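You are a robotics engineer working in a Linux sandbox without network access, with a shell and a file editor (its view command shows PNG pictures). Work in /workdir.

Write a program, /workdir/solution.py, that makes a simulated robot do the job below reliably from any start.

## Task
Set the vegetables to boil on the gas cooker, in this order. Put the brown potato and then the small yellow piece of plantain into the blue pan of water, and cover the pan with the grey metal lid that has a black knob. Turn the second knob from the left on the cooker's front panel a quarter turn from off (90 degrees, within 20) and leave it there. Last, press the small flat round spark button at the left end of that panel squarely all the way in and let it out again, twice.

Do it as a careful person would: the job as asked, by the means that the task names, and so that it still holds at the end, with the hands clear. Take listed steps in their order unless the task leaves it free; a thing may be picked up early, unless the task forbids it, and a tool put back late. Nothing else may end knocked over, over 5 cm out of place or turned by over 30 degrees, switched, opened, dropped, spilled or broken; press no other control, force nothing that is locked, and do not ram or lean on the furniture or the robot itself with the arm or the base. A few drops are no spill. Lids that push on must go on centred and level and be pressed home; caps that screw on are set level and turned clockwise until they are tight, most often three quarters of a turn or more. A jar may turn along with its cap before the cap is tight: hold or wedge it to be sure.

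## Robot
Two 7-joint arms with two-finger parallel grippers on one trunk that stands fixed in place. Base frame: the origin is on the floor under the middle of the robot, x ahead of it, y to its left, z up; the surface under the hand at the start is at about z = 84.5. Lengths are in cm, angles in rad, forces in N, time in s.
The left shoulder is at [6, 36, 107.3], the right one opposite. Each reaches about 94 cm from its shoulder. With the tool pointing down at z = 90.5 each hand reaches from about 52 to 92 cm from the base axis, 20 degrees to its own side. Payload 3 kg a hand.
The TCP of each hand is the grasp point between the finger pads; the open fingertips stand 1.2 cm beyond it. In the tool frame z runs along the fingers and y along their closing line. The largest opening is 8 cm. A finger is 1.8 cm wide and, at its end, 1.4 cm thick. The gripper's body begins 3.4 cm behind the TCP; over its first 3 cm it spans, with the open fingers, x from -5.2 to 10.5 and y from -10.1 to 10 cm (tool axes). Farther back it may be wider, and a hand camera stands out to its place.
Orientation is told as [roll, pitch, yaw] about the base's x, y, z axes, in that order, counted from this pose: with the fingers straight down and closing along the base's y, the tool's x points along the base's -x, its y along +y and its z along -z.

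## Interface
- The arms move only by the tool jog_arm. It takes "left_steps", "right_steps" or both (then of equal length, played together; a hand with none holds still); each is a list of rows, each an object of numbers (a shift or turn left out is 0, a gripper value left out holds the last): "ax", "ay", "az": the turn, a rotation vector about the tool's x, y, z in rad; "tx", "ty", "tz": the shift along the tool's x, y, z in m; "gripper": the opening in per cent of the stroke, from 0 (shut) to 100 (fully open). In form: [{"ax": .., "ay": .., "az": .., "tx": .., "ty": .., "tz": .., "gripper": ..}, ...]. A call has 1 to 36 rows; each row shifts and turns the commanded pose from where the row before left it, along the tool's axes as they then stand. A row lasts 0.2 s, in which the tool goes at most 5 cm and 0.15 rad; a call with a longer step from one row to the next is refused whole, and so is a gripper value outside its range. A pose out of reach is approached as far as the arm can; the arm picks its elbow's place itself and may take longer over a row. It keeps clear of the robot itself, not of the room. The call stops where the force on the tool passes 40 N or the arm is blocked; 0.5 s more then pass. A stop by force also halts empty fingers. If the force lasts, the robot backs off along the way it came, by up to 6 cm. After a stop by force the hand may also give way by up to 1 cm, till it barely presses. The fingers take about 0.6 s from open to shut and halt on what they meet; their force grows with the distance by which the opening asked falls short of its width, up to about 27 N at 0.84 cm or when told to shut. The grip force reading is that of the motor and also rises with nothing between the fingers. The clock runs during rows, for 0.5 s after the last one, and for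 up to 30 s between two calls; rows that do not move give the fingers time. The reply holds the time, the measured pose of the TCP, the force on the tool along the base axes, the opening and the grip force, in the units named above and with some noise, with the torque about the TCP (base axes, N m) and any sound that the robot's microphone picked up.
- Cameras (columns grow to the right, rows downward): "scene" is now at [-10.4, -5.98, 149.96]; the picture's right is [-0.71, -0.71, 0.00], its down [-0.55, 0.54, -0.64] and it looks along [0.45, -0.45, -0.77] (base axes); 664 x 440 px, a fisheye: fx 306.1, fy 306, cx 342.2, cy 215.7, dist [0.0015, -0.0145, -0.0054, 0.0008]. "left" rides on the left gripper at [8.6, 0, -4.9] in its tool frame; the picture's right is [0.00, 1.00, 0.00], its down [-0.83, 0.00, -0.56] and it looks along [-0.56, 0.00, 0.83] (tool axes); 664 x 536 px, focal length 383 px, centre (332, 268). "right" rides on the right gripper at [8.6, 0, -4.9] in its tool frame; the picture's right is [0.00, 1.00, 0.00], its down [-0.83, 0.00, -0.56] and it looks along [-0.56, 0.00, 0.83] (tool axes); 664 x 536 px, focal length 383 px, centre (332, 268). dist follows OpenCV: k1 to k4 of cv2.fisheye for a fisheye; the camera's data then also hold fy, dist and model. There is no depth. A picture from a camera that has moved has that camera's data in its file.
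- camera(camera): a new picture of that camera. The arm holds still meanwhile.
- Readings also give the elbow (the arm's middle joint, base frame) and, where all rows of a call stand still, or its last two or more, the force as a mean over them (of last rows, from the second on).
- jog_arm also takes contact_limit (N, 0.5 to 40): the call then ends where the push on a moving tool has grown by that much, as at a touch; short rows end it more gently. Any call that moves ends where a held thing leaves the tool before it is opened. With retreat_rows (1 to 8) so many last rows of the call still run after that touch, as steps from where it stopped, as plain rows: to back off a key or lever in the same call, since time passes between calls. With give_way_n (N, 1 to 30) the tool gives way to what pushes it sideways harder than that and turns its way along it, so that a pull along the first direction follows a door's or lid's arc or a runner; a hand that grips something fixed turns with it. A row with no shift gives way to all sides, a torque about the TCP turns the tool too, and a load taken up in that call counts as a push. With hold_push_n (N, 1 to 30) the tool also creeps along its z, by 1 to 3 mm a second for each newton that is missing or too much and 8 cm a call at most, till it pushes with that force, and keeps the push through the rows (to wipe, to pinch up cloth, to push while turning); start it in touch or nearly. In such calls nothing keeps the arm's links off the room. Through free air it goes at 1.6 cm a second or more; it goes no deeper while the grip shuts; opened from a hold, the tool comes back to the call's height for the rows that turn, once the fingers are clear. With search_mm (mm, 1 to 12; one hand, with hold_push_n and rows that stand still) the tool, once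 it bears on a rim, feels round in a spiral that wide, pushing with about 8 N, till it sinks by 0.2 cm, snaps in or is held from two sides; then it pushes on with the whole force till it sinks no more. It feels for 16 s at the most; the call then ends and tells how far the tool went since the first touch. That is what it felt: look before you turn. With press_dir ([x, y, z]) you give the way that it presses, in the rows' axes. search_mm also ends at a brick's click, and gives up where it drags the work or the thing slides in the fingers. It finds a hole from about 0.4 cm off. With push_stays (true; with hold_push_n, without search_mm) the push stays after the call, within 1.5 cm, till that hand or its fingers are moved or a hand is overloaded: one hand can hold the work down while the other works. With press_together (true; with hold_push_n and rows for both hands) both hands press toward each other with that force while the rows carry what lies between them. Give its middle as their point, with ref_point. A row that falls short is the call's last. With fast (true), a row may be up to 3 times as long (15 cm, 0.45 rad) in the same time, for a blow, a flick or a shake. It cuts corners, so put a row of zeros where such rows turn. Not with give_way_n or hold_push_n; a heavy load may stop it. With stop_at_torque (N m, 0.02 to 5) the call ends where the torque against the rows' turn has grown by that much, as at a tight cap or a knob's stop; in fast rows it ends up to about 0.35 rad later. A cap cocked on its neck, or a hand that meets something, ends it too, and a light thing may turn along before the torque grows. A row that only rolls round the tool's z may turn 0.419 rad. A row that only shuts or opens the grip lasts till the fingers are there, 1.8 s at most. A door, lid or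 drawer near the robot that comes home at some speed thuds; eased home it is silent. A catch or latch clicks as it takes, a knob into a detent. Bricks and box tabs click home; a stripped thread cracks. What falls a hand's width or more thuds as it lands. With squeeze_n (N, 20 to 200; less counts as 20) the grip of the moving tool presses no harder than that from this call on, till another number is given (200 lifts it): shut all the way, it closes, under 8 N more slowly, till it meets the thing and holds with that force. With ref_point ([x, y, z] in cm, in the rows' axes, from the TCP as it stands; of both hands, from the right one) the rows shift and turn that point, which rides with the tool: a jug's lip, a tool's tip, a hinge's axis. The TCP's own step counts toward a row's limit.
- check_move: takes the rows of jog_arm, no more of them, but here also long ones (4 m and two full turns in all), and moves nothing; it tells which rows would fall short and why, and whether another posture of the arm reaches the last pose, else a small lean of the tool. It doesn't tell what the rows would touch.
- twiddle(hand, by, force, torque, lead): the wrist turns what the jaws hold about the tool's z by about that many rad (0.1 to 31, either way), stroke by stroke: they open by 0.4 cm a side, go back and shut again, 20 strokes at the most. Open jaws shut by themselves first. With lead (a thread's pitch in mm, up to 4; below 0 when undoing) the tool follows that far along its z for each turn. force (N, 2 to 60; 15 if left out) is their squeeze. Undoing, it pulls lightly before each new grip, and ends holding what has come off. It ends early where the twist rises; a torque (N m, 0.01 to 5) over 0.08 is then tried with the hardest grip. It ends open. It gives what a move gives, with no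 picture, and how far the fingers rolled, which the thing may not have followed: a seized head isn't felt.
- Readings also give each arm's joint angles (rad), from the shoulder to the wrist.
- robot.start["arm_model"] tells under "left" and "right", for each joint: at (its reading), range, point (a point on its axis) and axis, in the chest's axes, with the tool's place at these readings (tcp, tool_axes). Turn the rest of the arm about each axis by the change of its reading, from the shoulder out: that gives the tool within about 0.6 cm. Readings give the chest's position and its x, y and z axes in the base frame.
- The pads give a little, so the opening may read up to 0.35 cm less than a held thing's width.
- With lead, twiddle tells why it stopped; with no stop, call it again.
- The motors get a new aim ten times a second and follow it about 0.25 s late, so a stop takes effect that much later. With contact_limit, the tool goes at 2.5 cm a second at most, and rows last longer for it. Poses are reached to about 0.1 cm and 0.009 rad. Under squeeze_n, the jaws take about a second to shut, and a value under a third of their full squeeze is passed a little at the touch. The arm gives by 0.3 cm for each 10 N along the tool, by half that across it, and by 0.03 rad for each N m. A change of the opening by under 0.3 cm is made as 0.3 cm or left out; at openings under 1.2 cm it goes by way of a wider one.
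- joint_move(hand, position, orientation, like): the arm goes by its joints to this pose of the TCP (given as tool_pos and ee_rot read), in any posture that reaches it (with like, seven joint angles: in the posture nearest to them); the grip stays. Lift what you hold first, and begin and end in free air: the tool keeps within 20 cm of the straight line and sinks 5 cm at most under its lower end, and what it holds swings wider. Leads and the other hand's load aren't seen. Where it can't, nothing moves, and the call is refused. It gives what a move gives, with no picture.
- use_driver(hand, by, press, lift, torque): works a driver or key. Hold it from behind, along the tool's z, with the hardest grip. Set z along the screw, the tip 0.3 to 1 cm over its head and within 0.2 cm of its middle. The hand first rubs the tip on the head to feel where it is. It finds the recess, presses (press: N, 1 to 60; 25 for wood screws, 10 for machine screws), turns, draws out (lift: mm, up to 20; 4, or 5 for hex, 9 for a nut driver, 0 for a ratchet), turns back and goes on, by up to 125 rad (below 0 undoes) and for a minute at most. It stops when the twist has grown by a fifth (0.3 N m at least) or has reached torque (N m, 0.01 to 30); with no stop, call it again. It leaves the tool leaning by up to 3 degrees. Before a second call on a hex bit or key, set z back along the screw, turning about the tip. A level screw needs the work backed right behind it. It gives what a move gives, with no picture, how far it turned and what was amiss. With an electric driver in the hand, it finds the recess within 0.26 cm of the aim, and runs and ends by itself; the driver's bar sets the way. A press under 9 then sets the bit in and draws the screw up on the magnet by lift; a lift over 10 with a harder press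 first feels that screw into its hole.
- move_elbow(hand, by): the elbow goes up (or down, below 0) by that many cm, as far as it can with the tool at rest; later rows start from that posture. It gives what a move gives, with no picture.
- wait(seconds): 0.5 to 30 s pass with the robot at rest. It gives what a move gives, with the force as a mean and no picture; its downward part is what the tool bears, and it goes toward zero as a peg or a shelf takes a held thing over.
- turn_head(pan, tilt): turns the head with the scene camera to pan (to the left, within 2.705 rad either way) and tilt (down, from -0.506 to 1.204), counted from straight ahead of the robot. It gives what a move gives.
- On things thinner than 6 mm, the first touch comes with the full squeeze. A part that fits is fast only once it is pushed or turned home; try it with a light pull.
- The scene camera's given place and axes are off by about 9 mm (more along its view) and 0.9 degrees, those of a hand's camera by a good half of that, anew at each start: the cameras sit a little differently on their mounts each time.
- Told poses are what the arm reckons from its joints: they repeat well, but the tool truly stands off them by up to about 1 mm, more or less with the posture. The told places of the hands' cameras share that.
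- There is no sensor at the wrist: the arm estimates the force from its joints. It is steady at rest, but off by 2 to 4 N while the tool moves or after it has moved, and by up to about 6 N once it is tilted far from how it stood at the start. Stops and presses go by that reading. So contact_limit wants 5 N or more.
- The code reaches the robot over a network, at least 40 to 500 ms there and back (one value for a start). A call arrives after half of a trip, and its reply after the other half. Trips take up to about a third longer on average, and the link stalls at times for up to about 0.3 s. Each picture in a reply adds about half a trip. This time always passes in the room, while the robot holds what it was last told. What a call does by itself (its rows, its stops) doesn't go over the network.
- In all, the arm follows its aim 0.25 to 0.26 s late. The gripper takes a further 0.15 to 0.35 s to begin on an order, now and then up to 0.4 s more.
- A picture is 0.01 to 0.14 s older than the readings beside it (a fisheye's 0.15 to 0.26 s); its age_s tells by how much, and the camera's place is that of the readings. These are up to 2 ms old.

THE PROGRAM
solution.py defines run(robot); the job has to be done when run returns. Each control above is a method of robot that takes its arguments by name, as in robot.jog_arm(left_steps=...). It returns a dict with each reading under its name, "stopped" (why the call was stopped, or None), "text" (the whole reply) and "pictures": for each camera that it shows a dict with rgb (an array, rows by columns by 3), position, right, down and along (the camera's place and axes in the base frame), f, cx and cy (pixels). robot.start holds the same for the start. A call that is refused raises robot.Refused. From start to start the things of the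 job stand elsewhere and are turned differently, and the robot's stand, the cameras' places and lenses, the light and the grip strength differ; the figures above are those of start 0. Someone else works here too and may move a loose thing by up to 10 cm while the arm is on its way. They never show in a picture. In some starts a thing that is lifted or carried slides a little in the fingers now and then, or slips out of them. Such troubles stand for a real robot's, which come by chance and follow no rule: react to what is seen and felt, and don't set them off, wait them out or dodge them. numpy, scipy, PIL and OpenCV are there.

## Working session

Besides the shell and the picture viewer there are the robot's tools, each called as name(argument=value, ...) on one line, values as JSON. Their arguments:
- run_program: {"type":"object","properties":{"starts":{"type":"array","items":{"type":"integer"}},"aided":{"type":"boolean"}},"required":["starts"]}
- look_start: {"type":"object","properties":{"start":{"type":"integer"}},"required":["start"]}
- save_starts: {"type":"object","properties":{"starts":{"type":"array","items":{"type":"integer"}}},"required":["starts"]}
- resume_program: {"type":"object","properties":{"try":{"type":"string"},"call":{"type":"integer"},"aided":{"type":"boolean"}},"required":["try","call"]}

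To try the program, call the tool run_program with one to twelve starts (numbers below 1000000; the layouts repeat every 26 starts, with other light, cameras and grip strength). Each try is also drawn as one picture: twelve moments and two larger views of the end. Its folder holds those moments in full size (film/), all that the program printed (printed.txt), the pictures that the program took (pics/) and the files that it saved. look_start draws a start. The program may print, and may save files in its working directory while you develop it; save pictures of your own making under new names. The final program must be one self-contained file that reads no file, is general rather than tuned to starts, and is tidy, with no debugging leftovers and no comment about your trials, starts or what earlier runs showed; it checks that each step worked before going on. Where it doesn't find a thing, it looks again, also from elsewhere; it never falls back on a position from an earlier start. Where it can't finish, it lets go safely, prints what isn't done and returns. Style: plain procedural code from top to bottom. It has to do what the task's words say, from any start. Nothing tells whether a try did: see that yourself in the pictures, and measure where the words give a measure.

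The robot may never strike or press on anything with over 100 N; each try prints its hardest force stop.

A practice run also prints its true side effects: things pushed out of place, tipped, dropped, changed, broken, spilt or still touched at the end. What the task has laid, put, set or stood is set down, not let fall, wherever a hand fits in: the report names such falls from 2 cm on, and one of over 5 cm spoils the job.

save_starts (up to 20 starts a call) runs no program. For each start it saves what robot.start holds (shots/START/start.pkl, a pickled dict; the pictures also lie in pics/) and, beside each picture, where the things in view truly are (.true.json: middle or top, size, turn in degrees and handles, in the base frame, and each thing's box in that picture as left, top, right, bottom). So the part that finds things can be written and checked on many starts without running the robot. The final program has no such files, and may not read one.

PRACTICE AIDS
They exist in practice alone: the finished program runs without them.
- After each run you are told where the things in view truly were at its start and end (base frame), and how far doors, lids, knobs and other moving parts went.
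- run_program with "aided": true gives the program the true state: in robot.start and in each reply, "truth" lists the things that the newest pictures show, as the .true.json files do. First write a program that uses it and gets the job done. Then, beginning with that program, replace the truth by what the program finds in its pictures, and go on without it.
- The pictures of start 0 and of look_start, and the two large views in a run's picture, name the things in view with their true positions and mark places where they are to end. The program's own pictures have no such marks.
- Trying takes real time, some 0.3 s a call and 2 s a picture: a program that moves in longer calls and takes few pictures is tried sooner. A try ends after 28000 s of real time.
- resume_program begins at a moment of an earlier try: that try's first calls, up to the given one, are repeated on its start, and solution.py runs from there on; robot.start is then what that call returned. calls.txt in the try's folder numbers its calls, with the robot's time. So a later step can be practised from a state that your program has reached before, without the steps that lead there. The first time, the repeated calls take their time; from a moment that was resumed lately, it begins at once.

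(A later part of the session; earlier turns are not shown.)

```bash
cd /workdir/dev; ./all.sh z_debug.py; grep -v "= glimpse\|= sight\|pan_rim" /workdir/runs/133_start306/log.txt | sed -n '14,70p' | cut -c1-170; cat src/d2_hob.py src/d3_things.py; sed -n '60,100p' src/d1_cam.py
```

```text
   = reach -> {'hand': 'right', 'cost': 0.0, 'total': 1.51} cpu 1.6
14 t136 jog_a r put_in_pan>view_pan>look_round>jog [15.0, 9.4, 106.9] w 7.97 0.0 F [0.6, -1.0, 0.0] 
15 pic 2 right put_in_pan>put_in_pan>view_pan>look_round>snap
16 t138 jog_a r put_in_pan>view_pan>look_round>jog [18.6, 1.7, 106.8] w 7.97 0.1 F [-0.8, -0.7, 0.5] 
17 pic 3 right put_in_pan>put_in_pan>view_pan>look_round>snap
18 t140 jog_a r put_in_pan>view_pan>look_round>jog [10.1, 2.2, 105.9] w 7.97 0.0 F [-0.3, 1.3, 1.4] 
19 pic 4 right put_in_pan>put_in_pan>view_pan>look_round>snap
   = pan_handle -> [-0.0, -1.0, 0.0] cpu 0.1
20 t144 joint r put_in_pan>locate>inspect>look_round>reach_view>reach>park>travel [8.5, -33.1, 114.5] w 7.97 0.0 F [0.1, 1.2, -1.8] 
21 t145 joint r put_in_pan>locate>inspect>look_round>reach_view>reach>park>travel [-15.0, -55.3, 129.6] w 7.97 0.1 F [0.1, 0.1, -2.6] 
22 t147 joint r put_in_pan>locate>inspect>look_round>reach_view>reach>park>travel [-40.8, -59.1, 124.2] w 7.97 0.0 F [-3.7, -0.1, -1.6] 
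23 t148 joint r put_in_pan>locate>inspect>look_round>reach_view>reach>park>travel [-66.0, -44.1, 121.2] w 7.97 0.1 F [-4.7, -1.3, -0.8] 
24 t150 joint r put_in_pan>locate>inspect>look_round>reach_view>reach>park>travel [-68.2, -49.2, 111.6] w 7.97 0.1 F [-0.4, 0.0, -1.2] 
25 t153 joint l put_in_pan>locate>inspect>look_round>reach_view>reach>travel [-20.5, 88.1, 105.0] w 7.99 0.1 F [1.2, -0.9, -0.3] 
26 t154 joint l put_in_pan>locate>inspect>look_round>reach_view>reach>travel [13.4, 75.5, 99.2] w 7.99 0.0 F [-1.9, 0.8, -0.5] 
27 t156 joint l put_in_pan>locate>inspect>look_round>reach_view>reach>travel [28.9, 56.1, 98.8] w 7.99 0.0 F [-1.1, 1.1, -0.9] 
28 t157 joint l put_in_pan>locate>inspect>look_round>reach_view>reach>travel [36.4, 38.5, 99.8] w 7.99 0.1 F [-1.6, 2.9, 0.2] 
   = reach -> {'hand': 'left', 'cost': 3.0, 'total': 4.4} cpu 1.1
29 t159 jog_a l put_in_pan>locate>inspect>look_round>jog [36.6, 38.5, 99.8] w 7.99 0.1 F [-2.2, 2.0, -0.1] 
30 pic 5 left put_in_pan>put_in_pan>locate>inspect>look_round>snap
31 t161 jog_a l put_in_pan>locate>inspect>look_round>jog [35.6, 30.2, 99.8] w 7.99 0.1 F [-2.0, 0.9, 0.0] 
32 pic 6 left put_in_pan>put_in_pan>locate>inspect>look_round>snap
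33 t163 jog_a l put_in_pan>locate>inspect>look_round>jog [28.8, 35.3, 99.2] w 7.99 0.1 F [-1.9, 1.3, -0.5] 
34 pic 7 left put_in_pan>put_in_pan>locate>inspect>look_round>snap
   = measure plantain -> {'place': [40.51, 33.87, 90.06], 'closing': None} cpu 0.0
35 t165 joint l put_in_pan>take>reach>travel [31.3, 34.6, 97.7] w 7.99 0.1 F [-2.6, 2.1, -0.4] 
36 t167 joint l put_in_pan>take>reach>travel [33.0, 34.8, 96.4] w 7.99 0.0 F [-3.8, 0.4, 0.0] 
   = reach -> {'hand': 'left', 'firm': True, 'cost': 9.19, 'total': 21.61} cpu 0.3
37 pic 8 left put_in_pan>put_in_pan>take>still_there>snap
   = still_there left plantain -> True cpu 0.6
38 t169 jog_a l put_in_pan>take>set_fingers [33.0, 34.8, 96.5] w 6.01 0.0 F [-3.8, 0.6, 0.2] 
39 t170 jog_a l put_in_pan>take>jog [35.9, 34.4, 93.9] w 6.01 0.0 F [-1.7, 1.3, -1.5] 
40 pic 9 left put_in_pan>put_in_pan>take>still_there>snap
   = still_there left plantain -> True cpu 0.1
41 t173 jog_a l put_in_pan>take>jog [39.8, 34.0, 90.6] w 6.01 0.1 F [-3.5, 0.7, 0.9] 
42 t175 jog_a l put_in_pan>take>close_gently>set_fingers [39.8, 34.0, 90.7] w 3.36 9.1 F [-3.2, 0.6, 0.6] 
43 t177 wait l put_in_pan>take>close_gently [39.8, 34.0, 90.7] w 3.36 9.0 F [-3.1, 0.7, 0.6] 
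44 t178 jog_a l put_in_pan>take>jog [39.8, 34.0, 91.5] w 3.36 8.9 F [-2.7, 1.2, -2.6] 
45 pic 10 left put_in_pan>put_in_pan>take>holds>plantain_in_hand>snap
   = plantain_in_hand left -> True cpu 0.0
46 t180 jog_a l put_in_pan>carry>jog [36.7, 34.3, 96.6] w 3.36 9.2 F [-0.8, 0.0, -0.9] 
47 pic 11 left put_in_pan>put_in_pan>carry>holds>plantain_in_hand>snap
   = plantain_in_hand left -> True cpu 0.0
48 t184 jog_a l put_in_pan>lower_into_pan>reach>jog [22.0, 5.9, 102.6] w 3.36 8.9 F [-1.0, 2.0, 0.1] 
   = reach -> {'hand': 'left', 'cost': 4.4, 'total': 4.87} cpu 0.1
49 pic 12 left put_in_pan>put_in_pan>lower_into_pan>carry>holds>plantain_in_hand>snap
   = plantain_in_hand left -> True cpu 0.0
50 pic 13 left put_in_pan>put_in_pan>lower_into_pan>snap
51 t185 jog_a l put_in_pan>lower_into_pan>jog [21.8, 5.9, 99.6] w 3.36 8.9 F [-1.1, 0.6, 0.6] 
52 t189 jog_a l put_in_pan>lower_into_pan>jog [21.9, 5.9, 94.0] w 3.36 8.7 F [-1.1, 1.6, 0.6] 
53 t190 jog_a l put_in_pan>lower_into_pan>release>set_fingers [21.9, 5.9, 94.0] w 4.66 0.1 F [-0.1, 1.4, 1.0] 
54 t192 jog_a l put_in_pan>lower_into_pan>release>jog [21.8, 6.0, 102.6] w 4.66 0.0 F [-1.0, 0.6, 0.0] 
55 t193 jog_a l put_in_pan>lower_into_pan>release>set_fingers [21.8, 6.0, 102.6] w 7.97 0.0 F [-1.6, 1.0, 0.2] 
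56 t195 joint l put_in_pan>view_pan>look_round>reach_view>reach>travel [18.6, 11.3, 103.9] w 7.97 0.1 F [-1.8, 0.8, -0.9] 
   = reach -> {'hand': 'left', 'cost': 1.5, 'total': 2.1} cpu 0.2
57 t195 jog_a l put_in_pan>view_pan>look_round>jog [18.6, 11.3, 104.0] w 7.97 0.0 F [-2.0, 0.8, -0.9] 
58 pic 14 left put_in_pan>put_in_pan>view_pan>look_round>snap
# ---------------------------------------------------------------- seeing the cooker

HOB = np.array([29.85, -5.3, 87.35])          # the middle of the pan supports
KNOB, BUTTON = np.array([0.0, 0.0, 79.8]), np.array([0.4, 15.3, 79.7])
PANEL_IN, PANEL_UP, PANEL_LEFT = np.array([(0.976, 0.0, -0.22), (0.22, 0.0, 0.976), (0.0, 1.0, 0.0)])
KNOB_STEP, KNOB_TOP, MARK_RADIUS = 8.0, 1.75, 1.21


def support_bars():
    """The black bars of the pan supports, as pairs of level points from the hob's middle."""
    bars = []
    for burner in itertools.product((-11.45, 11.45), (-11.75, 11.75)):
        for u, v in itertools.product((-1, 0, 1), repeat=2):
            rim = np.array([u * (10.8 if u * burner[0] > 0 else 11.45), v * 10.9])
            if u and v:
                bars += [(burner + rim, burner + rim * share) for share in ((0.37, 0.37), (0, 1), (1, 0))]
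            elif u or v:
                bars.append((burner + rim, burner + rim * 0.21))
    return np.array(bars)


def match_hob(picture, middle, half, step, yaws):
    """The best match of the pan supports round a place, facing the robot: its score, middle and yaw."""
    grid = level_grid(at_height(middle, HOB[2]), half + 33, step)
    light = values_at(picture["tones"].mean(2), project(picture, grid))
    disc = cv2.getStructuringElement(cv2.MORPH_ELLIPSE, (int(0.8 / step) * 2 + 1,) * 2)
    ridges = np.minimum(cv2.morphologyEx(np.nan_to_num(light), cv2.MORPH_BLACKHAT, disc), 0.6) * np.isfinite(light)
    size, matches = round(33 / step), []
    places = grid[size:-size, size:-size]
    for yaw in yaws:
        pattern = np.zeros((2 * size + 1,) * 2, np.uint8)
        bars = (support_bars() @ turn(yaw * UP)[:2, :2].T / step + size) * 16
        cv2.polylines(pattern, np.round(bars).astype(np.int32), False, 255, 1, cv2.LINE_AA, shift=4)
        pattern = gaussian_filter(pattern / np.float32(255), 0.3 / step)
        pattern -= gaussian_filter(pattern, 1.0 / step)
        scores = cv2.matchTemplate(ridges, pattern / np.maximum(pattern, 0).sum(), cv2.TM_CCORR)
        scores *= unit(places[..., :2]) @ heading(yaw)[:2] > 0.6
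        matches.append((scores.max(), places.reshape(-1, 3)[scores.argmax()], yaw))
    return max(matches, key=lambda match: match[0])


def find_hob(picture):
    """How well a picture shows the hob, with the origin and the axes that it gives to the cooker's frame."""
    _, middle, yaw = match_hob(picture, picture["position"], 85, 0.4, np.radians(np.arange(-90, 90, 2)))
    score, middle, yaw = match_hob(picture, middle, 1.5, 0.1, yaw + np.radians(np.arange(-2, 2, 0.25)))
    return score, middle - turn(yaw * UP) @ HOB, turn(yaw * UP)


def red_mark(world, picture, top):
    """The column and row of the red mark near the middle of a knob's top, or None."""
    pixels = project(picture, to_base(world, top + level_grid(0, 3.2, 0.04)[..., :2] @ [PANEL_LEFT, PANEL_UP]))
    red, green, blue = np.moveaxis(values_at(np.log(picture["rgb"] + np.float32(40)), pixels), -1, 0)
    redness = cv2.morphologyEx(np.nan_to_num(red - np.maximum(green, blue)), cv2.MORPH_TOPHAT, np.ones((13, 13)))
    redness = gaussian_filter(redness, 1.5)
    patches = label(redness > redness.max() / 2)[0]
    mark = patches == patches.flat[redness.argmax()]
    return pixels[mark].mean(0) if redness.max() > 0.13 and 60 < mark.sum() < 280 else None


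def read_panel(world, picture):
    """Sets the cooker's frame right by the first and third knobs; gives the second one's angle, or None."""
    tops = KNOB - KNOB_TOP * PANEL_IN + KNOB_STEP * np.outer((1, -1, 0), PANEL_LEFT)
    marks = [red_mark(world, picture, top) for top in tops]
    if any(mark is None for mark in marks):
        return None

    def frame(x):
        return dict(origin=to_base(world, x[:3]), axes=world["axes"] @ turn(x[3] * UP))

    def misfits(x):
        pointers = np.array([PANEL_UP, PANEL_UP, np.cos(x[4]) * PANEL_UP - np.sin(x[4]) * PANEL_LEFT])
        return np.r_[(project(picture, to_base(frame(x), tops + MARK_RADIUS * pointers)) - marks).ravel(), 4 * x[2]]

    fit = least_squares(misfits, [0, 0, 0, 0, np.pi / 3])
    if np.abs(fit.fun).max() > 4:
        return None
    world.update(frame(fit.x * [1, 1, 0, 1, 1]))
    return fit.x[4]
# ---------------------------------------------------------------- seeing the loose things

PAN_RADIUS, PAN_RIM, LID_KNOB_RISE = 6.9, 96.1, 4.1
WIDTH = {"potato": 5.6, "plantain": 3.7, "lid": 3.2}       # the lid is known by its knob

# The height of a thing's middle on a worktop, a radius within it, one beyond it and its least contrast in tint.
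LOOKS = {"potato": (91.2, 1.6, 5.4, 0.3), "plantain": (89.9, 0.9, 3.1, 0.6), "lid": (91.7, 0.9, 2.5, 1.2)}
RISE = {"potato": 0.7, "plantain": -0.2, "lid": 0.1}        # of a thing's middle over that of its outlines
AROUND = heading(np.linspace(0, 2 * np.pi, 72, endpoint=False))


def tint(world, picture, name):
    """An image that is high where a picture has the colour of a thing; the orange floor is blanked."""
    red, green, blue = np.moveaxis(picture["tones"], -1, 0)
    if name == "lid":
        return -(red + green + blue) / 3
    lines = sight_lines(picture, np.moveaxis(np.indices(red.shape)[::-1], 0, -1))
    counter, hob = (to_cooker(world, on_level(picture, lines, z)) for z in (COUNTER_TOP, 84))
    worktop = (counter[..., 0] > -1) & (counter[..., 1] > 27) | (hob[..., 0] > 3) & (np.abs(hob[..., 1] + 5) < 24)
    if name == "plantain":
        return np.minimum(green - blue, 0.75 * (red - blue)) * worktop
    return (red - blue) * (worktop & (green - (red + blue) / 2 < 0.25))


def view_grid(picture, z, step):
    """The points of a level table that show in a picture, with their columns and rows."""
    aim = on_level(picture, picture["axes"][:, 2], z)
    grid = level_grid(aim, min(1.1 * np.linalg.norm(aim - picture["position"]), 50), step)
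    return grid, project(picture, grid)


def glimpse(world, picture, name, near=None):
    """The place over a worktop where a patch of a thing's colour and size stands out most, or None.

    If a place is given, patches count the more the nearer they are to it.
    """
    height, inner, outer, least = LOOKS[name]
    grid, pixels = view_grid(picture, height if near is None else near[2], 0.25)
    scale = picture["f"] / np.linalg.norm(grid - picture["position"], axis=-1, keepdims=True)
    image = cv2.GaussianBlur(tint(world, picture, name), (0, 0), 1.5)
    inside, outside = (np.array([values_at(image, pixels + radius * scale * way[:2]) for way in AROUND[::4]])
                       for radius in (inner, outer))
    contrasts = np.sort(np.minimum(inside - outside, 1.8), axis=0)
    scores = np.nan_to_num(contrasts[1:5].mean(0) - 0.1 * np.ptp(inside, axis=0)) * np.isfinite(contrasts[10])
    local = to_cooker(world, grid)
    possible = (box_distance(local * [1, 1, 0.5], WORKTOPS) < 0) & (box_distance(local, FURNITURE) > 0)
    scores *= possible & (scores > least)
    if near is not None:
        scores /= 10 + np.linalg.norm(grid - near, axis=-1)
    return grid.reshape(-1, 3)[scores.argmax()] if scores.any() else None


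def sight(world, picture, name, near):
    """Where a thing's middle shows at the height of a place, with its outline if all of it shows; or None."""
    place = glimpse(world, picture, name, near)
    if place is None:
        return None
    image, (_, inner, outer, _) = tint(world, picture, name), LOOKS[name]
    radii = np.arange(inner, outer, 0.03)
    for _ in range(2):
        line = unit(place - picture["position"])
        across = unit(np.cross(picture["axes"][:, 1], line))
        ways = AROUND[:, :2] @ np.array([across, np.cross(line, across)])
        profiles = values_at(image, project(picture, place + radii[:, None] * ways[:, None]))
        if np.isnan(profiles[:, len(radii) // 2]).any():
            return dict(place=place, outline=None, eye=picture["position"])
        low, high = np.nanpercentile(profiles[:, -8:], 70), np.percentile(profiles[:, :4], 15)
        within = np.clip((profiles - low) / (high - low), 0.3, 0.7)
        extent = median_filter(steepest_rise(-within, radii)[0], 5, mode="wrap")
        middle = 2 / 3 * extent ** 3 @ ways / (extent ** 2).sum()
        place = on_level(picture, place + middle - picture["position"], near[2])
    return dict(place=place, outline=extent[:, None] * ways - middle, eye=picture["position"])


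def widths_and_slants(place, sightings):
    """A thing's width along each level heading, and how far from opposite the fingers would touch it there."""
    rises, spans = [], []
    for seen in sightings:
        line = seen["place"] - seen["eye"]
        rises.append(-AROUND @ line / line[2])
        outline = seen["outline"] * (place[2] - seen["eye"][2]) / line[2]
        spans.append(np.ptp(outline @ unit(AROUND + rises[-1][:, None] * UP).T, axis=0))
    spans, rise = gaussian_filter1d(spans, 2, mode="wrap"), np.mean(rises, axis=0)
    upward = ((rises - rise) * spans).sum(0) / ((rises - rise) ** 2).sum(0)
    widths = spans.mean(0) - upward * rise
    sideways = (np.roll(widths, 1) - np.roll(widths, -1)) * len(AROUND) / (4 * np.pi)
    return widths, np.hypot(upward, sideways) / widths


def measure(name, sightings):
    """A thing's place, and the heading to close along if that matters, from three sightings that agree; or None."""
    eyes = np.array([seen["eye"] for seen in sightings])
    lines = unit(np.array([seen["place"] for seen in sightings]) - eyes)
    across = np.eye(3) - lines[:, :, None] * lines[:, None]
    place = np.linalg.solve(across.sum(0), np.einsum("nij,nj->i", across, eyes))
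    misfit = np.linalg.norm(np.cross(lines, place - eyes), axis=1).max()
    widths, slants = widths_and_slants(place, sightings)
    if misfit > 0.7 or not 85 < place[2] < 103 or not 0.65 < widths.min() / WIDTH[name] < 1.3:
        return None
    closing = None
    if name == "potato":
        closing = 2 * np.pi * (slants + 0.15 * widths).argmin() / len(AROUND)
    elif name == "plantain" and widths.min() < WIDTH[name] - 0.35:
        closing = 2 * np.pi * widths.argmin() / len(AROUND) + np.pi / 2
    return dict(place=place + RISE[name] * UP, closing=closing)


def pan_rim(picture):
    """The middle of the pan's blue rim, or None where it doesn't show."""
    grid, pixels = view_grid(picture, PAN_RIM, 0.15)
    blue = picture["tones"][..., 2] - picture["tones"][..., 0]
    level = np.nan_to_num(np.clip(values_at(blue, pixels), 0, 0.6))
    rings = (cv2.dilate(level, np.ones((3, 3))), PAN_RADIUS + 0.1), (-level, PAN_RADIUS - 0.7)
    scores = sum(np.roll(image, -np.round(radius / 0.15 * way[1::-1]).astype(int), (0, 1))
                 for way in AROUND[::2] for image, radius in rings)
    place = grid.reshape(-1, 3)[scores.argmax()]
    radii = PAN_RADIUS + np.arange(-0.9, 0.7, 0.02)
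    extent, slope = steepest_rise(values_at(blue, project(picture, place + radii[:, None] * AROUND[:, None])), radii)
    edge = (place + extent[:, None] * AROUND)[:, :2]
    fit = least_squares(lambda x: np.where(slope > 0.8, np.linalg.norm(edge - x[:2], axis=1) - x[2], 1),
                        [*place[:2], PAN_RADIUS], loss="cauchy", f_scale=0.1)
    found = (np.abs(fit.fun) < 0.2).sum() > 26 and abs(fit.x[2] - PAN_RADIUS) < 0.5
    return at_height(fit.x, PAN_RIM) if found else None


def pan_handle(pictures, rim):
    """The heading of the pan's handle: a bright stem and then a black bar."""
    ways = heading(np.radians(np.arange(0, 360, 2.0)))[:, None]
    spine, scores = rim - 0.8 * UP + np.arange(8.5, 20, 0.5)[:, None] * ways, 0
    for picture in pictures:
        light = np.array([values_at(picture["tones"].mean(2), project(picture, spine + side * np.cross(UP, ways)))
                          for side in (-1.6, -0.7, 0, 0.7, 1.6)])
        contrasts = np.minimum(light[0], light[4]) - light[1:4].mean(0)
        contrasts[:, :4] = light[1:4, :, :2].max((0, 2))[:, None] - light[1:4, :, 4:8].mean(0) - 0.5
        scores += np.nan_to_num(np.clip(contrasts, -0.6, 1.0)).sum(1)
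    return ways[gaussian_filter1d(scores, 1, mode="wrap").argmax(), 0]


def knob_from_aside(picture, place):
    """Whether a picture from low down is black at a place, as the lid's knob is, and brighter round it."""
    knob, lid = (values_at(picture["tones"].mean(2), project(picture, place + radius * AROUND[None] - drop * UP))
                 for radius, drop in ((1.0, 0.0), (4.5, 2.2)))
    return unit(picture["position"] - place)[2] < 0.7 and np.nanpercentile(lid, 70) - np.percentile(knob, 75) > 1.0


def plantain_in_hand(world, hand):
    position, axes = tool_pose(world, hand)
    picture = snap(world, hand)
    pixels = project(picture, position + level_grid(0, 0.7, 0.1) @ picture["axes"].T + 0.8 * axes[:, 2])
    red, green, blue = np.nanmedian(values_at(picture["tones"], pixels), axis=(0, 1))
    return green - blue > 0.75 and green - (red + blue) / 2 > 0.1
    def outline(mount, shifts=0.0):
        view = remounted(picture, CAMERA_PLACE, CAMERA_AXES, mount)
        pixels = project(view, points - shifts)
        return pixels, unit(project(view, points - shifts + ahead) - pixels)[..., ::-1] * [1, -1]

    shifts = np.array(list(itertools.product(*[np.arange(-1.2, 1.21, 0.1)] * 2, np.arange(-2.4, 2.41, 0.2))))
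    pixels, normals = outline(np.zeros(6), (shifts @ CAMERA_AXES.T)[:, None])
    contrast = values_at(grey, pixels + 4 * normals) - values_at(grey, pixels - 4 * normals)
    mount = np.r_[shifts[np.nan_to_num(np.clip(contrast, -50, 80), nan=30).mean(1).argmax()], 0, 0, 0]
    for span in (8, 3):
        pixels, normals = outline(mount)
        offsets = np.arange(-span, span + 0.1, 0.2)
        found, slope = steepest_rise(values_at(grey, pixels[:, None] + offsets[:, None] * normals[:, None]), offsets)
        seen = pixels + found[:, None] * normals
        mount = least_squares(lambda x: np.r_[dot(seen - outline(x)[0], normals)[slope > 10] / 0.4, x / MOUNT_PLAY],
                              mount, loss="soft_l1", x_scale=MOUNT_PLAY).x
    return mount


def develop(picture, mount, opening=OPEN):
    """Adds the camera's true pose to a picture, and its red, green and blue on a scale of ratios of light."""
    smooth = cv2.GaussianBlur(picture["rgb"].astype(np.float32), (0, 0), 0.8)
    tones = np.log((smooth + 6) / (280 - smooth))
    tips = np.array([(0.8, side * opening / 2, 1.3) for side in (-1, 1)])
    (left, top), (right, _) = project(remounted(picture, CAMERA_PLACE, CAMERA_AXES, mount), tips).astype(int)
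    tones[top:, :left] = tones[top:, right:] = np.nan
    axes = np.stack([picture["right"], picture["down"], picture["along"]], 1)
    return remounted(dict(picture, tones=tones), np.array(picture["position"]), axes, mount)


def snap(world, hand):
    picture, mounts = world["robot"].camera(camera=hand)["pictures"][hand], world["mounts"][hand]
    if finger_gap(world, hand) > OPEN - 0.05 and len(mounts) < 7:
        mounts.append(camera_mount(picture))
    return develop(picture, np.median(mounts, axis=0), finger_gap(world, hand))
```

run_program(starts=[338,339,340,341,342,343,344,345,346,347,348,349])

```text
start 338: the program ran to its end; ended at 337 s after 213 calls; force stops 1, the hardest at 40 N; side effects: none; picture: runs/134_start338/film.png
truly, at the start (base frame, cm): potato middle [84.1, -40.8, 91.2], turned 142.0 degrees; milk pan middle [44.3, -57.6, 91.9], turned -135.0 degrees; fried plantain piece middle [63.0, -17.7, 89.9], turned -49.0 degrees; pot lid middle [37.8, -74.6, 89.9], turned -135.0 degrees; front left ring knob middle [31.7, -44.0, 79.8], turned to 0.0 degrees (shut 0.0, open 150.0); spark button middle [43.1, -33.7, 79.6], slid to -0.0 (shut 0.0, open 0.3); pan support middle [57.4, -60.7, 86.1], turned -135.0 degrees; burner cap middle [32.5, -69.3, 86.3], turned -135.0 degrees; back left ring knob middle [37.3, -38.3, 79.8], turned to 0.0 degrees (shut 0.0, open 150.0); front right ring knob middle [26.0, -49.6, 79.8], turned to 0.0 degrees (shut 0.0, open 150.0)
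truly, at the end (base frame, cm): milk pan middle [44.3, -57.6, 91.9], turned -135.0 degrees; pot lid middle [49.2, -52.2, 98.4], turned -136.0 degrees; front left ring knob middle [31.7, -44.0, 79.8], turned to 90.0 degrees (shut 0.0, open 150.0); spark button middle [43.1, -33.7, 79.6], slid to -0.0 (shut 0.0, open 0.3); oven knob middle [14.3, -61.3, 79.8], turned to 0.0 degrees (shut 0.0, open 190.0); back right ring knob middle [20.4, -55.3, 79.8], turned to 0.0 degrees (shut 0.0, open 150.0); burner cap middle [32.5, -69.3, 86.3], turned -135.0 degrees; front right ring knob middle [26.0, -49.6, 79.8], turned to 0.0 degrees (shut 0.0, open 150.0)
truly, parts that move: front left ring knob turns from 0 (shut) to 150 (open) degrees: 0 at the start, 0 to 90 on the way, 90 at the end; spark button slides from 0 (shut) to 3 (open) mm: -0 at the start, -0 to 3 on the way, -0 at the end; back left ring knob turns from 0 (shut) to 150 (open) degrees: 0 at the start, 0 to 0 on the way, 0 at the end; front right ring knob turns from 0 (shut) to 150 (open) degrees: 0 at the start, 0 to 0 on the way, 0 at the end; back right ring knob turns from 0 (shut) to 150 (open) degrees: 0 at the start, 0 to 0 on the way, 0 at the end; oven knob turns from 0 (shut) to 190 (open) degrees: 0 at the start, 0 to 0 on the way, 0 at the end; hot tap turns from 0 (shut) to 120 (open) degrees: 0 at the start, 0 to 0 on the way, 0 at the end; oven door turns from 0 (shut) to 88 (open) degrees: -0 at the start, -0 to -0 on the way, -0 at the end
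All steps are done.

start 339: the program ran to its end; ended at 342 s after 197 calls; force stops 0; side effects: none; picture: runs/134_start339/film.png
truly, at the start (base frame, cm): potato middle [75.8, -67.0, 91.2], turned 143.0 degrees; milk pan middle [40.7, -82.3, 91.9], turned -135.0 degrees; fried plantain piece middle [69.7, -61.5, 89.9], turned 71.0 degrees; pot lid middle [34.3, -99.3, 89.9], turned -135.0 degrees; front left ring knob middle [28.1, -68.7, 79.8], turned to 0.0 degrees (shut 0.0, open 150.0); spark button middle [39.6, -58.5, 79.6], slid to -0.0 (shut 0.0, open 0.3)
truly, at the end (base frame, cm): milk pan middle [40.7, -82.3, 91.9], turned -135.0 degrees; pot lid middle [45.6, -77.2, 98.4], turned -136.0 degrees
truly, parts that move: front left ring knob turns from 0 (shut) to 150 (open) degrees: 0 at the start, 0 to 89.7 on the way, 89.7 at the end; spark button slides from 0 (shut) to 3 (open) mm: -0 at the start, -0 to 3 on the way, -0 at the end; front right ring knob turns from 0 (shut) to 150 (open) degrees: 0 at the start, 0 to 0 on the way, 0 at the end; back left ring knob turns from 0 (shut) to 150 (open) degrees: 0 at the start, 0 to 0 on the way, 0 at the end; back right ring knob turns from 0 (shut) to 150 (open) degrees: 0 at the start, 0 to 0 on the way, 0 at the end; oven knob turns from 0 (shut) to 190 (open) degrees: 0 at the start, 0 to 0 on the way, 0 at the end; oven door turns from 0 (shut) to 88 (open) degrees: -0 at the start, -0 to -0 on the way, -0 at the end
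All steps are done.

start 340: the program ran to its end; ended at 299 s after 177 calls; force stops 0; side effects: none; picture: runs/134_start340/film.png
truly, at the start (base frame, cm): potato middle [67.0, 21.5, 91.2], turned -70.0 degrees; milk pan middle [77.0, -9.4, 91.9], turned -90.0 degrees; fried plantain piece middle [76.7, 25.4, 89.9], turned -135.0 degrees; pot lid middle [84.5, -26.0, 89.9], turned -90.0 degrees; front left ring knob middle [58.5, -8.7, 79.8], turned to 0.0 degrees (shut 0.0, open 150.0); spark button middle [59.3, 6.6, 79.6], slid to -0.0 (shut 0.0, open 0.3)
truly, at the end (base frame, cm): milk pan middle [77.1, -9.7, 91.9], turned -89.0 degrees; pot lid middle [77.1, -2.5, 98.4], turned -90.0 degrees; front left ring knob middle [58.5, -8.7, 79.8], turned to 90.2 degrees (shut 0.0, open 150.0); spark button middle [59.3, 6.6, 79.6], slid to -0.0 (shut 0.0, open 0.3)
truly, parts that move: front left ring knob turns from 0 (shut) to 150 (open) degrees: 0 at the start, 0 to 90.2 on the way, 90.2 at the end; spark button slides from 0 (shut) to 3 (open) mm: -0 at the start, -0 to 3 on the way, -0 at the end; back left ring knob turns from 0 (shut) to 150 (open) degrees: 0 at the start, 0 to 0 on the way, 0 at the end; front right ring knob turns from 0 (shut) to 150 (open) degrees: 0 at the start, 0 to 0 on the way, 0 at the end; back right ring knob turns from 0 (shut) to 150 (open) degrees: 0 at the start, 0 to 0 on the way, 0 at the end; oven knob turns from 0 (shut) to 190 (open) degrees: 0 at the start, 0 to 0 on the way, 0 at the end; oven door turns from 0 (shut) to 88 (open) degrees: -0 at the start, -0 to -0 on the way, -0 at the end; coffee maker switch slides from 0 (shut) to 3 (open) mm: -0 at the start, -0 to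 -0 on the way, -0 at the end
All steps are done.

start 341: the program ran to its end; ended at 319 s after 178 calls; force stops 0; side effects: none; picture: runs/134_start341/film.png
truly, at the start (base frame, cm): potato middle [91.8, 27.3, 91.2], turned -35.0 degrees; milk pan middle [72.0, -14.4, 91.9], turned -90.0 degrees; fried plantain piece middle [62.9, 20.9, 89.9], turned -66.0 degrees; pot lid middle [79.5, -31.0, 89.9], turned -90.0 degrees; front left ring knob middle [53.5, -13.7, 79.8], turned to 0.0 degrees (shut 0.0, open 150.0); spark button middle [54.3, 1.6, 79.6], slid to -0.0 (shut 0.0, open 0.3); burner cap middle [72.0, -31.0, 86.3], turned -90.0 degrees
truly, at the end (base frame, cm): milk pan middle [72.2, -14.2, 91.9], turned -91.0 degrees; pot lid middle [72.3, -6.9, 98.4], turned -90.0 degrees; front left ring knob middle [53.5, -13.7, 79.8], turned to 89.7 degrees (shut 0.0, open 150.0); spark button middle [54.3, 1.6, 79.6], slid to -0.0 (shut 0.0, open 0.3)
truly, parts that move: front left ring knob turns from 0 (shut) to 150 (open) degrees: 0 at the start, 0 to 89.7 on the way, 89.7 at the end; spark button slides from 0 (shut) to 3 (open) mm: -0 at the start, -0 to 3 on the way, -0 at the end; back right ring knob turns from 0 (shut) to 150 (open) degrees: 0 at the start, 0 to 0 on the way, 0 at the end; front right ring knob turns from 0 (shut) to 150 (open) degrees: 0 at the start, 0 to 0 on the way, 0 at the end; oven knob turns from 0 (shut) to 190 (open) degrees: 0 at the start, 0 to 0 on the way, 0 at the end; back left ring knob turns from 0 (shut) to 150 (open) degrees: 0 at the start, 0 to 0 on the way, 0 at the end; hot tap turns from 0 (shut) to 120 (open) degrees: 0 at the start, 0 to 0 on the way, 0 at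 the end; oven door turns from 0 (shut) to 88 (open) degrees: -0 at the start, -0 to -0 on the way, -0 at the end
All steps are done.

start 342: the program ran to its end; ended at 282 s after 185 calls; force stops 0; side effects: none; picture: runs/134_start342/film.png
truly, at the start (base frame, cm): potato middle [88.2, 18.0, 91.0], turned 127.0 degrees; milk pan middle [72.0, -24.4, 91.9], turned -90.0 degrees; fried plantain piece middle [67.0, 14.1, 89.9], turned -70.0 degrees; pot lid middle [79.5, -41.0, 89.9], turned -90.0 degrees; front left ring knob middle [53.5, -23.7, 79.8], turned to 0.0 degrees (shut 0.0, open 150.0); spark button middle [54.3, -8.4, 79.6], slid to -0.0 (shut 0.0, open 0.3); burner cap middle [72.0, -41.0, 86.3], turned -90.0 degrees
truly, at the end (base frame, cm): milk pan middle [72.0, -24.2, 91.9], turned -90.0 degrees; pot lid middle [72.0, -17.0, 98.4], turned -90.0 degrees; front left ring knob middle [53.5, -23.7, 79.8], turned to 89.7 degrees (shut 0.0, open 150.0); spark button middle [54.3, -8.4, 79.6], slid to -0.0 (shut 0.0, open 0.3)
truly, parts that move: front left ring knob turns from 0 (shut) to 150 (open) degrees: 0 at the start, 0 to 90.1 on the way, 89.7 at the end; spark button slides from 0 (shut) to 3 (open) mm: -0 at the start, -0 to 3 on the way, -0 at the end; back right ring knob turns from 0 (shut) to 150 (open) degrees: 0 at the start, 0 to 0 on the way, 0 at the end; oven knob turns from 0 (shut) to 190 (open) degrees: 0 at the start, 0 to 0 on the way, 0 at the end; front right ring knob turns from 0 (shut) to 150 (open) degrees: 0 at the start, 0 to 0 on the way, 0 at the end; back left ring knob turns from 0 (shut) to 150 (open) degrees: 0 at the start, 0 to 0 on the way, 0 at the end; hot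 tap turns from 0 (shut) to 120 (open) degrees: 0 at the start, 0 to 0 on the way, 0 at the end; oven door turns from 0 (shut) to 88 (open) degrees: -0 at the start, -0 to -0 on the way, -0 at the end
All steps are done.

start 343: the program ran to its end; ended at 330 s after 192 calls; force stops 0; side effects: none; picture: runs/134_start343/film.png
truly, at the start (base frame, cm): potato middle [59.9, 25.3, 91.2], turned -8.0 degrees; milk pan middle [67.0, -19.4, 91.9], turned -90.0 degrees; fried plantain piece middle [72.7, 9.9, 89.9], turned 122.0 degrees; pot lid middle [74.5, -36.0, 89.9], turned -90.0 degrees; front left ring knob middle [48.5, -18.7, 79.8], turned to 0.0 degrees (shut 0.0, open 150.0); spark button middle [49.3, -3.4, 79.6], slid to -0.0 (shut 0.0, open 0.3); burner cap middle [67.0, -36.0, 86.3], turned -90.0 degrees; pan support middle [78.5, -36.0, 86.1], turned -90.0 degrees; front right ring knob middle [48.5, -26.7, 79.8], turned to 0.0 degrees (shut 0.0, open 150.0); pan support middle [78.5, -12.4, 86.1], turned -90.0 degrees; back right ring knob middle [48.5, -34.7, 79.8], turned to 0.0 degrees (shut 0.0, open 150.0)
truly, at the end (base frame, cm): milk pan middle [67.0, -19.4, 91.9], turned -90.0 degrees; pot lid middle [67.0, -12.3, 98.4], turned -90.0 degrees; front left ring knob middle [48.5, -18.7, 79.8], turned to 90.0 degrees (shut 0.0, open 150.0); spark button middle [49.3, -3.4, 79.6], slid to -0.0 (shut 0.0, open 0.3)
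truly, parts that move: front left ring knob turns from 0 (shut) to 150 (open) degrees: 0 at the start, 0 to 90 on the way, 90 at the end; spark button slides from 0 (shut) to 3 (open) mm: -0 at the start, -0 to 3 on the way, -0 at the end; front right ring knob turns from 0 (shut) to 150 (open) degrees: 0 at the start, 0 to 0 on the way, 0 at the end; back right ring knob turns from 0 (shut) to 150 (open) degrees: 0 at the start, 0 to 0 on the way, 0 at the end; back left ring knob turns from 0 (shut) to 150 (open) degrees: 0 at the start, 0 to 0 on the way, 0 at the end; oven knob turns from 0 (shut) to 190 (open) degrees: 0 at the start, 0 to 0 on the way, 0 at the end; oven door turns from 0 (shut) to 88 (open) degrees: -0 at the start, -0 to -0 on the way, -0 at the end; hot tap turns from 0 (shut) to 120 (open) degrees: 0 at the start, 0 to 0 on the way, 0 at the end
All steps are done.

start 344: the program ran to its end; ended at 352 s after 299 calls; force stops 0; side effects: none; picture: runs/134_start344/film.png
truly, at the start (base frame, cm): potato middle [60.1, 30.1, 91.2], turned -32.0 degrees; milk pan middle [72.0, -14.4, 91.9], turned -90.0 degrees; fried plantain piece middle [63.7, 20.8, 89.9], turned 44.0 degrees; pot lid middle [79.5, -31.0, 89.9], turned -90.0 degrees; front left ring knob middle [53.5, -13.7, 79.8], turned to 0.0 degrees (shut 0.0, open 150.0); spark button middle [54.3, 1.6, 79.6], slid to -0.0 (shut 0.0, open 0.3)
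truly, at the end (base frame, cm): potato middle [60.4, 29.1, 91.2], turned -58.0 degrees; milk pan middle [72.0, -14.4, 91.9], turned -90.0 degrees; fried plantain piece middle [63.7, 20.8, 89.9], turned 44.0 degrees; pot lid middle [79.5, -31.0, 89.9], turned -90.0 degrees; front left ring knob middle [53.5, -13.7, 79.8], turned to 0.0 degrees (shut 0.0, open 150.0)
truly, parts that move: front left ring knob turns from 0 (shut) to 150 (open) degrees: 0 at the start, 0 to 0 on the way, 0 at the end; spark button slides from 0 (shut) to 3 (open) mm: -0 at the start, -0 to -0 on the way, -0 at the end; back left ring knob turns from 0 (shut) to 150 (open) degrees: 0 at the start, 0 to 0 on the way, 0 at the end; front right ring knob turns from 0 (shut) to 150 (open) degrees: 0 at the start, 0 to 0 on the way, 0 at the end; back right ring knob turns from 0 (shut) to 150 (open) degrees: 0 at the start, 0 to 0 on the way, 0 at the end; oven knob turns from 0 (shut) to 190 (open) degrees: 0 at the start, 0 to 0 on the way, 0 at the end
Stopped: the potato could not be put into the pan. Not done: potato into the pan, plantain into the pan, lid on the pan, knob a quarter turn, spark button twice.

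start 345: the program ran to its end; ended at 369 s after 200 calls; force stops 0; side effects: none; picture: runs/134_start345/film.png
truly, at the start (base frame, cm): potato middle [57.2, 23.0, 91.2], turned -125.0 degrees; milk pan middle [72.0, -9.4, 91.9], turned -90.0 degrees; fried plantain piece middle [65.0, 31.8, 89.9], turned -109.0 degrees; pot lid middle [79.5, -26.0, 89.9], turned -90.0 degrees; front left ring knob middle [53.5, -8.7, 79.8], turned to 0.0 degrees (shut 0.0, open 150.0); spark button middle [54.3, 6.6, 79.6], slid to -0.0 (shut 0.0, open 0.3); burner cap middle [72.0, -26.0, 86.3], turned -90.0 degrees; front right ring knob middle [53.5, -16.7, 79.8], turned to 0.0 degrees (shut 0.0, open 150.0); back right ring knob middle [53.5, -24.7, 79.8], turned to 0.0 degrees (shut 0.0, open 150.0); oven knob middle [53.5, -33.2, 79.8], turned to 0.0 degrees (shut 0.0, open 190.0); back left ring knob middle [53.5, -0.7, 79.8], turned to 0.0 degrees (shut 0.0, open 150.0); pan support middle [83.5, -26.0, 86.1], turned -90.0 degrees
truly, at the end (base frame, cm): milk pan middle [72.1, -9.3, 91.9], turned -91.0 degrees; pot lid middle [72.0, -2.0, 98.4], turned -89.0 degrees; front left ring knob middle [53.5, -8.7, 79.8], turned to 90.2 degrees (shut 0.0, open 150.0); spark button middle [54.3, 6.6, 79.6], slid to -0.0 (shut 0.0, open 0.3)
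truly, parts that move: front left ring knob turns from 0 (shut) to 150 (open) degrees: 0 at the start, 0 to 90.2 on the way, 90.2 at the end; spark button slides from 0 (shut) to 3 (open) mm: -0 at the start, -0 to 3 on the way, -0 at the end; front right ring knob turns from 0 (shut) to 150 (open) degrees: 0 at the start, 0 to 0 on the way, 0 at the end; back right ring knob turns from 0 (shut) to 150 (open) degrees: 0 at the start, 0 to 0 on the way, 0 at the end; oven knob turns from 0 (shut) to 190 (open) degrees: 0 at the start, 0 to 0 on the way, 0 at the end; back left ring knob turns from 0 (shut) to 150 (open) degrees: 0 at the start, 0 to 0 on the way, 0 at the end; oven door turns from 0 (shut) to 88 (open) degrees: -0 at the start, -0 to -0 on the way, -0 at the end; microwave door turns from 0 (shut) to 95 (open) degrees: 0 at the start, 0 to 0 on the way, 0 at the end
All steps are done.

start 346: the program ran to its end; ended at 324 s after 195 calls; force stops 0; side effects: none; picture: runs/134_start346/film.png
truly, at the start (base frame, cm): potato middle [90.7, 31.8, 91.2], turned 136.0 degrees; milk pan middle [72.0, -4.4, 91.9], turned -90.0 degrees; fried plantain piece middle [69.5, 29.2, 89.9], turned 126.0 degrees; pot lid middle [79.5, -21.0, 89.9], turned -90.0 degrees; front left ring knob middle [53.5, -3.7, 79.8], turned to 0.0 degrees (shut 0.0, open 150.0); spark button middle [54.3, 11.6, 79.6], slid to -0.0 (shut 0.0, open 0.3)
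truly, at the end (base frame, cm): milk pan middle [72.0, -4.4, 91.9], turned -90.0 degrees; pot lid middle [72.0, 2.7, 98.4], turned -90.0 degrees; front left ring knob middle [53.5, -3.7, 79.8], turned to 89.9 degrees (shut 0.0, open 150.0); spark button middle [54.3, 11.6, 79.6], slid to -0.0 (shut 0.0, open 0.3); oven knob middle [53.5, -28.2, 79.8], turned to 0.0 degrees (shut 0.0, open 190.0); back right ring knob middle [53.5, -19.7, 79.8], turned to 0.0 degrees (shut 0.0, open 150.0)
truly, parts that move: front left ring knob turns from 0 (shut) to 150 (open) degrees: 0 at the start, 0 to 89.9 on the way, 89.9 at the end; spark button slides from 0 (shut) to 3 (open) mm: -0 at the start, -0 to 3 on the way, -0 at the end; oven knob turns from 0 (shut) to 190 (open) degrees: 0 at the start, 0 to 0 on the way, 0 at the end; back right ring knob turns from 0 (shut) to 150 (open) degrees: 0 at the start, 0 to 0 on the way, 0 at the end; front right ring knob turns from 0 (shut) to 150 (open) degrees: 0 at the start, 0 to 0 on the way, 0 at the end; back left ring knob turns from 0 (shut) to 150 (open) degrees: 0 at the start, 0 to 0 on the way, 0 at the end; hot tap turns from 0 (shut) to 120 (open) degrees: 0 at the start, 0 to 0 on the way, 0 at the end; tap spout turns from -50 (shut) to 50 (open) degrees: -42 at the start, -42 to -42 on the way, -42 at the end
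All steps are done.

start 347: the program ran to its end; ended at 310 s after 193 calls; force stops 0; side effects: none; picture: runs/134_start347/film.png
truly, at the start (base frame, cm): potato middle [89.4, 19.6, 91.2], turned 153.0 degrees; milk pan middle [77.0, -19.4, 91.9], turned -90.0 degrees; fried plantain piece middle [72.3, 20.5, 89.9], turned -72.0 degrees; pot lid middle [84.5, -36.0, 89.9], turned -90.0 degrees; front left ring knob middle [58.5, -18.7, 79.8], turned to 0.0 degrees (shut 0.0, open 150.0); spark button middle [59.3, -3.4, 79.6], slid to -0.0 (shut 0.0, open 0.3); burner cap middle [77.0, -36.0, 86.3], turned -90.0 degrees; back right ring knob middle [58.5, -34.7, 79.8], turned to 0.0 degrees (shut 0.0, open 150.0); front right ring knob middle [58.5, -26.7, 79.8], turned to 0.0 degrees (shut 0.0, open 150.0); oven knob middle [58.5, -43.2, 79.8], turned to 0.0 degrees (shut 0.0, open 190.0)
truly, at the end (base frame, cm): milk pan middle [76.8, -19.1, 91.9], turned -89.0 degrees; pot lid middle [76.8, -12.1, 98.4], turned -90.0 degrees; front left ring knob middle [58.5, -18.7, 79.8], turned to 90.2 degrees (shut 0.0, open 150.0); spark button middle [59.3, -3.4, 79.6], slid to -0.0 (shut 0.0, open 0.3)
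truly, parts that move: front left ring knob turns from 0 (shut) to 150 (open) degrees: 0 at the start, 0 to 90.2 on the way, 90.2 at the end; spark button slides from 0 (shut) to 3 (open) mm: -0 at the start, -0 to 3 on the way, -0 at the end; back right ring knob turns from 0 (shut) to 150 (open) degrees: 0 at the start, 0 to 0 on the way, 0 at the end; front right ring knob turns from 0 (shut) to 150 (open) degrees: 0 at the start, 0 to 0 on the way, 0 at the end; oven knob turns from 0 (shut) to 190 (open) degrees: 0 at the start, 0 to 0 on the way, 0 at the end; back left ring knob turns from 0 (shut) to 150 (open) degrees: 0 at the start, 0 to 0 on the way, 0 at the end; oven door turns from 0 (shut) to 88 (open) degrees: -0 at the start, -0 to -0 on the way, -0 at the end
All steps are done.

start 348: the program ran to its end; ended at 316 s after 178 calls; force stops 0; side effects: none; picture: runs/134_start348/film.png
truly, at the start (base frame, cm): potato middle [61.5, -20.0, 91.2], turned 50.0 degrees; milk pan middle [47.8, -54.0, 91.9], turned -135.0 degrees; fried plantain piece middle [82.7, -39.9, 89.9], turned -54.0 degrees; pot lid middle [41.4, -71.1, 89.9], turned -135.0 degrees; front left ring knob middle [35.2, -40.4, 79.8], turned to 0.0 degrees (shut 0.0, open 150.0); spark button middle [46.6, -30.2, 79.6], slid to -0.0 (shut 0.0, open 0.3); burner cap middle [36.1, -65.8, 86.3], turned -135.0 degrees; front right ring knob middle [29.5, -46.1, 79.8], turned to 0.0 degrees (shut 0.0, open 150.0); back left ring knob middle [40.9, -34.8, 79.8], turned to 0.0 degrees (shut 0.0, open 150.0); pan support middle [60.9, -57.2, 86.1], turned -135.0 degrees; pan support middle [44.2, -73.9, 86.1], turned -135.0 degrees
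truly, at the end (base frame, cm): milk pan middle [48.1, -54.0, 91.9], turned -135.0 degrees; pot lid middle [52.9, -48.8, 98.4], turned -135.0 degrees; front left ring knob middle [35.2, -40.4, 79.8], turned to 90.1 degrees (shut 0.0, open 150.0); spark button middle [46.6, -30.2, 79.6], slid to -0.0 (shut 0.0, open 0.3); oven knob middle [17.9, -57.7, 79.8], turned to 0.0 degrees (shut 0.0, open 190.0); back right ring knob middle [23.9, -51.7, 79.8], turned to 0.0 degrees (shut 0.0, open 150.0); burner cap middle [36.1, -65.8, 86.3], turned -135.0 degrees; front right ring knob middle [29.5, -46.1, 79.8], turned to 0.0 degrees (shut 0.0, open 150.0); pan support middle [44.2, -73.9, 86.1], turned -135.0 degrees
truly, parts that move: front left ring knob turns from 0 (shut) to 150 (open) degrees: 0 at the start, 0 to 90.1 on the way, 90.1 at the end; spark button slides from 0 (shut) to 3 (open) mm: -0 at the start, -0 to 3 on the way, -0 at the end; front right ring knob turns from 0 (shut) to 150 (open) degrees: 0 at the start, 0 to 0 on the way, 0 at the end; back left ring knob turns from 0 (shut) to 150 (open) degrees: 0 at the start, 0 to 0 on the way, 0 at the end; back right ring knob turns from 0 (shut) to 150 (open) degrees: 0 at the start, 0 to 0 on the way, 0 at the end; oven door turns from 0 (shut) to 88 (open) degrees: -0 at the start, -0 to -0 on the way, -0 at the end; oven knob turns from 0 (shut) to 190 (open) degrees: 0 at the start, 0 to 0 on the way, 0 at the end
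All steps are done.

start 349: the program ran to its end; ended at 284 s after 164 calls; force stops 0; side effects: none; picture: runs/134_start349/film.png
truly, at the start (base frame, cm): potato middle [82.3, 35.3, 91.2], turned -49.0 degrees; milk pan middle [77.0, -4.4, 91.9], turned -90.0 degrees; fried plantain piece middle [63.8, 33.6, 89.9], turned 154.0 degrees; pot lid middle [84.5, -21.0, 89.9], turned -90.0 degrees; front left ring knob middle [58.5, -3.7, 79.8], turned to 0.0 degrees (shut 0.0, open 150.0); spark button middle [59.3, 11.6, 79.6], slid to -0.0 (shut 0.0, open 0.3); burner cap middle [77.0, -21.0, 86.3], turned -90.0 degrees; back right ring knob middle [58.5, -19.7, 79.8], turned to 0.0 degrees (shut 0.0, open 150.0); front right ring knob middle [58.5, -11.7, 79.8], turned to 0.0 degrees (shut 0.0, open 150.0); oven knob middle [58.5, -28.2, 79.8], turned to 0.0 degrees (shut 0.0, open 190.0)
truly, at the end (base frame, cm): milk pan middle [77.1, -4.3, 91.9], turned -90.0 degrees; pot lid middle [77.1, 2.8, 98.4], turned -90.0 degrees; front left ring knob middle [58.5, -3.7, 79.8], turned to 90.1 degrees (shut 0.0, open 150.0); spark button middle [59.3, 11.6, 79.6], slid to -0.0 (shut 0.0, open 0.3); oven knob middle [58.5, -28.2, 79.8], turned to 0.0 degrees (shut 0.0, open 190.0); back right ring knob middle [58.5, -19.7, 79.8], turned to 0.0 degrees (shut 0.0, open 150.0)
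truly, parts that move: front left ring knob turns from 0 (shut) to 150 (open) degrees: 0 at the start, 0 to 90.1 on the way, 90.1 at the end; spark button slides from 0 (shut) to 3 (open) mm: -0 at the start, -0 to 3 on the way, -0 at the end; back right ring knob turns from 0 (shut) to 150 (open) degrees: 0 at the start, 0 to 0 on the way, 0 at the end; front right ring knob turns from 0 (shut) to 150 (open) degrees: 0 at the start, 0 to 0 on the way, 0 at the end; oven knob turns from 0 (shut) to 190 (open) degrees: 0 at the start, 0 to 0 on the way, 0 at the end; back left ring knob turns from 0 (shut) to 150 (open) degrees: 0 at the start, 0 to 0 on the way, 0 at the end; oven door turns from 0 (shut) to 88 (open) degrees: -0 at the start, -0 to -0 on the way, -0 at the end
All steps are done.
```

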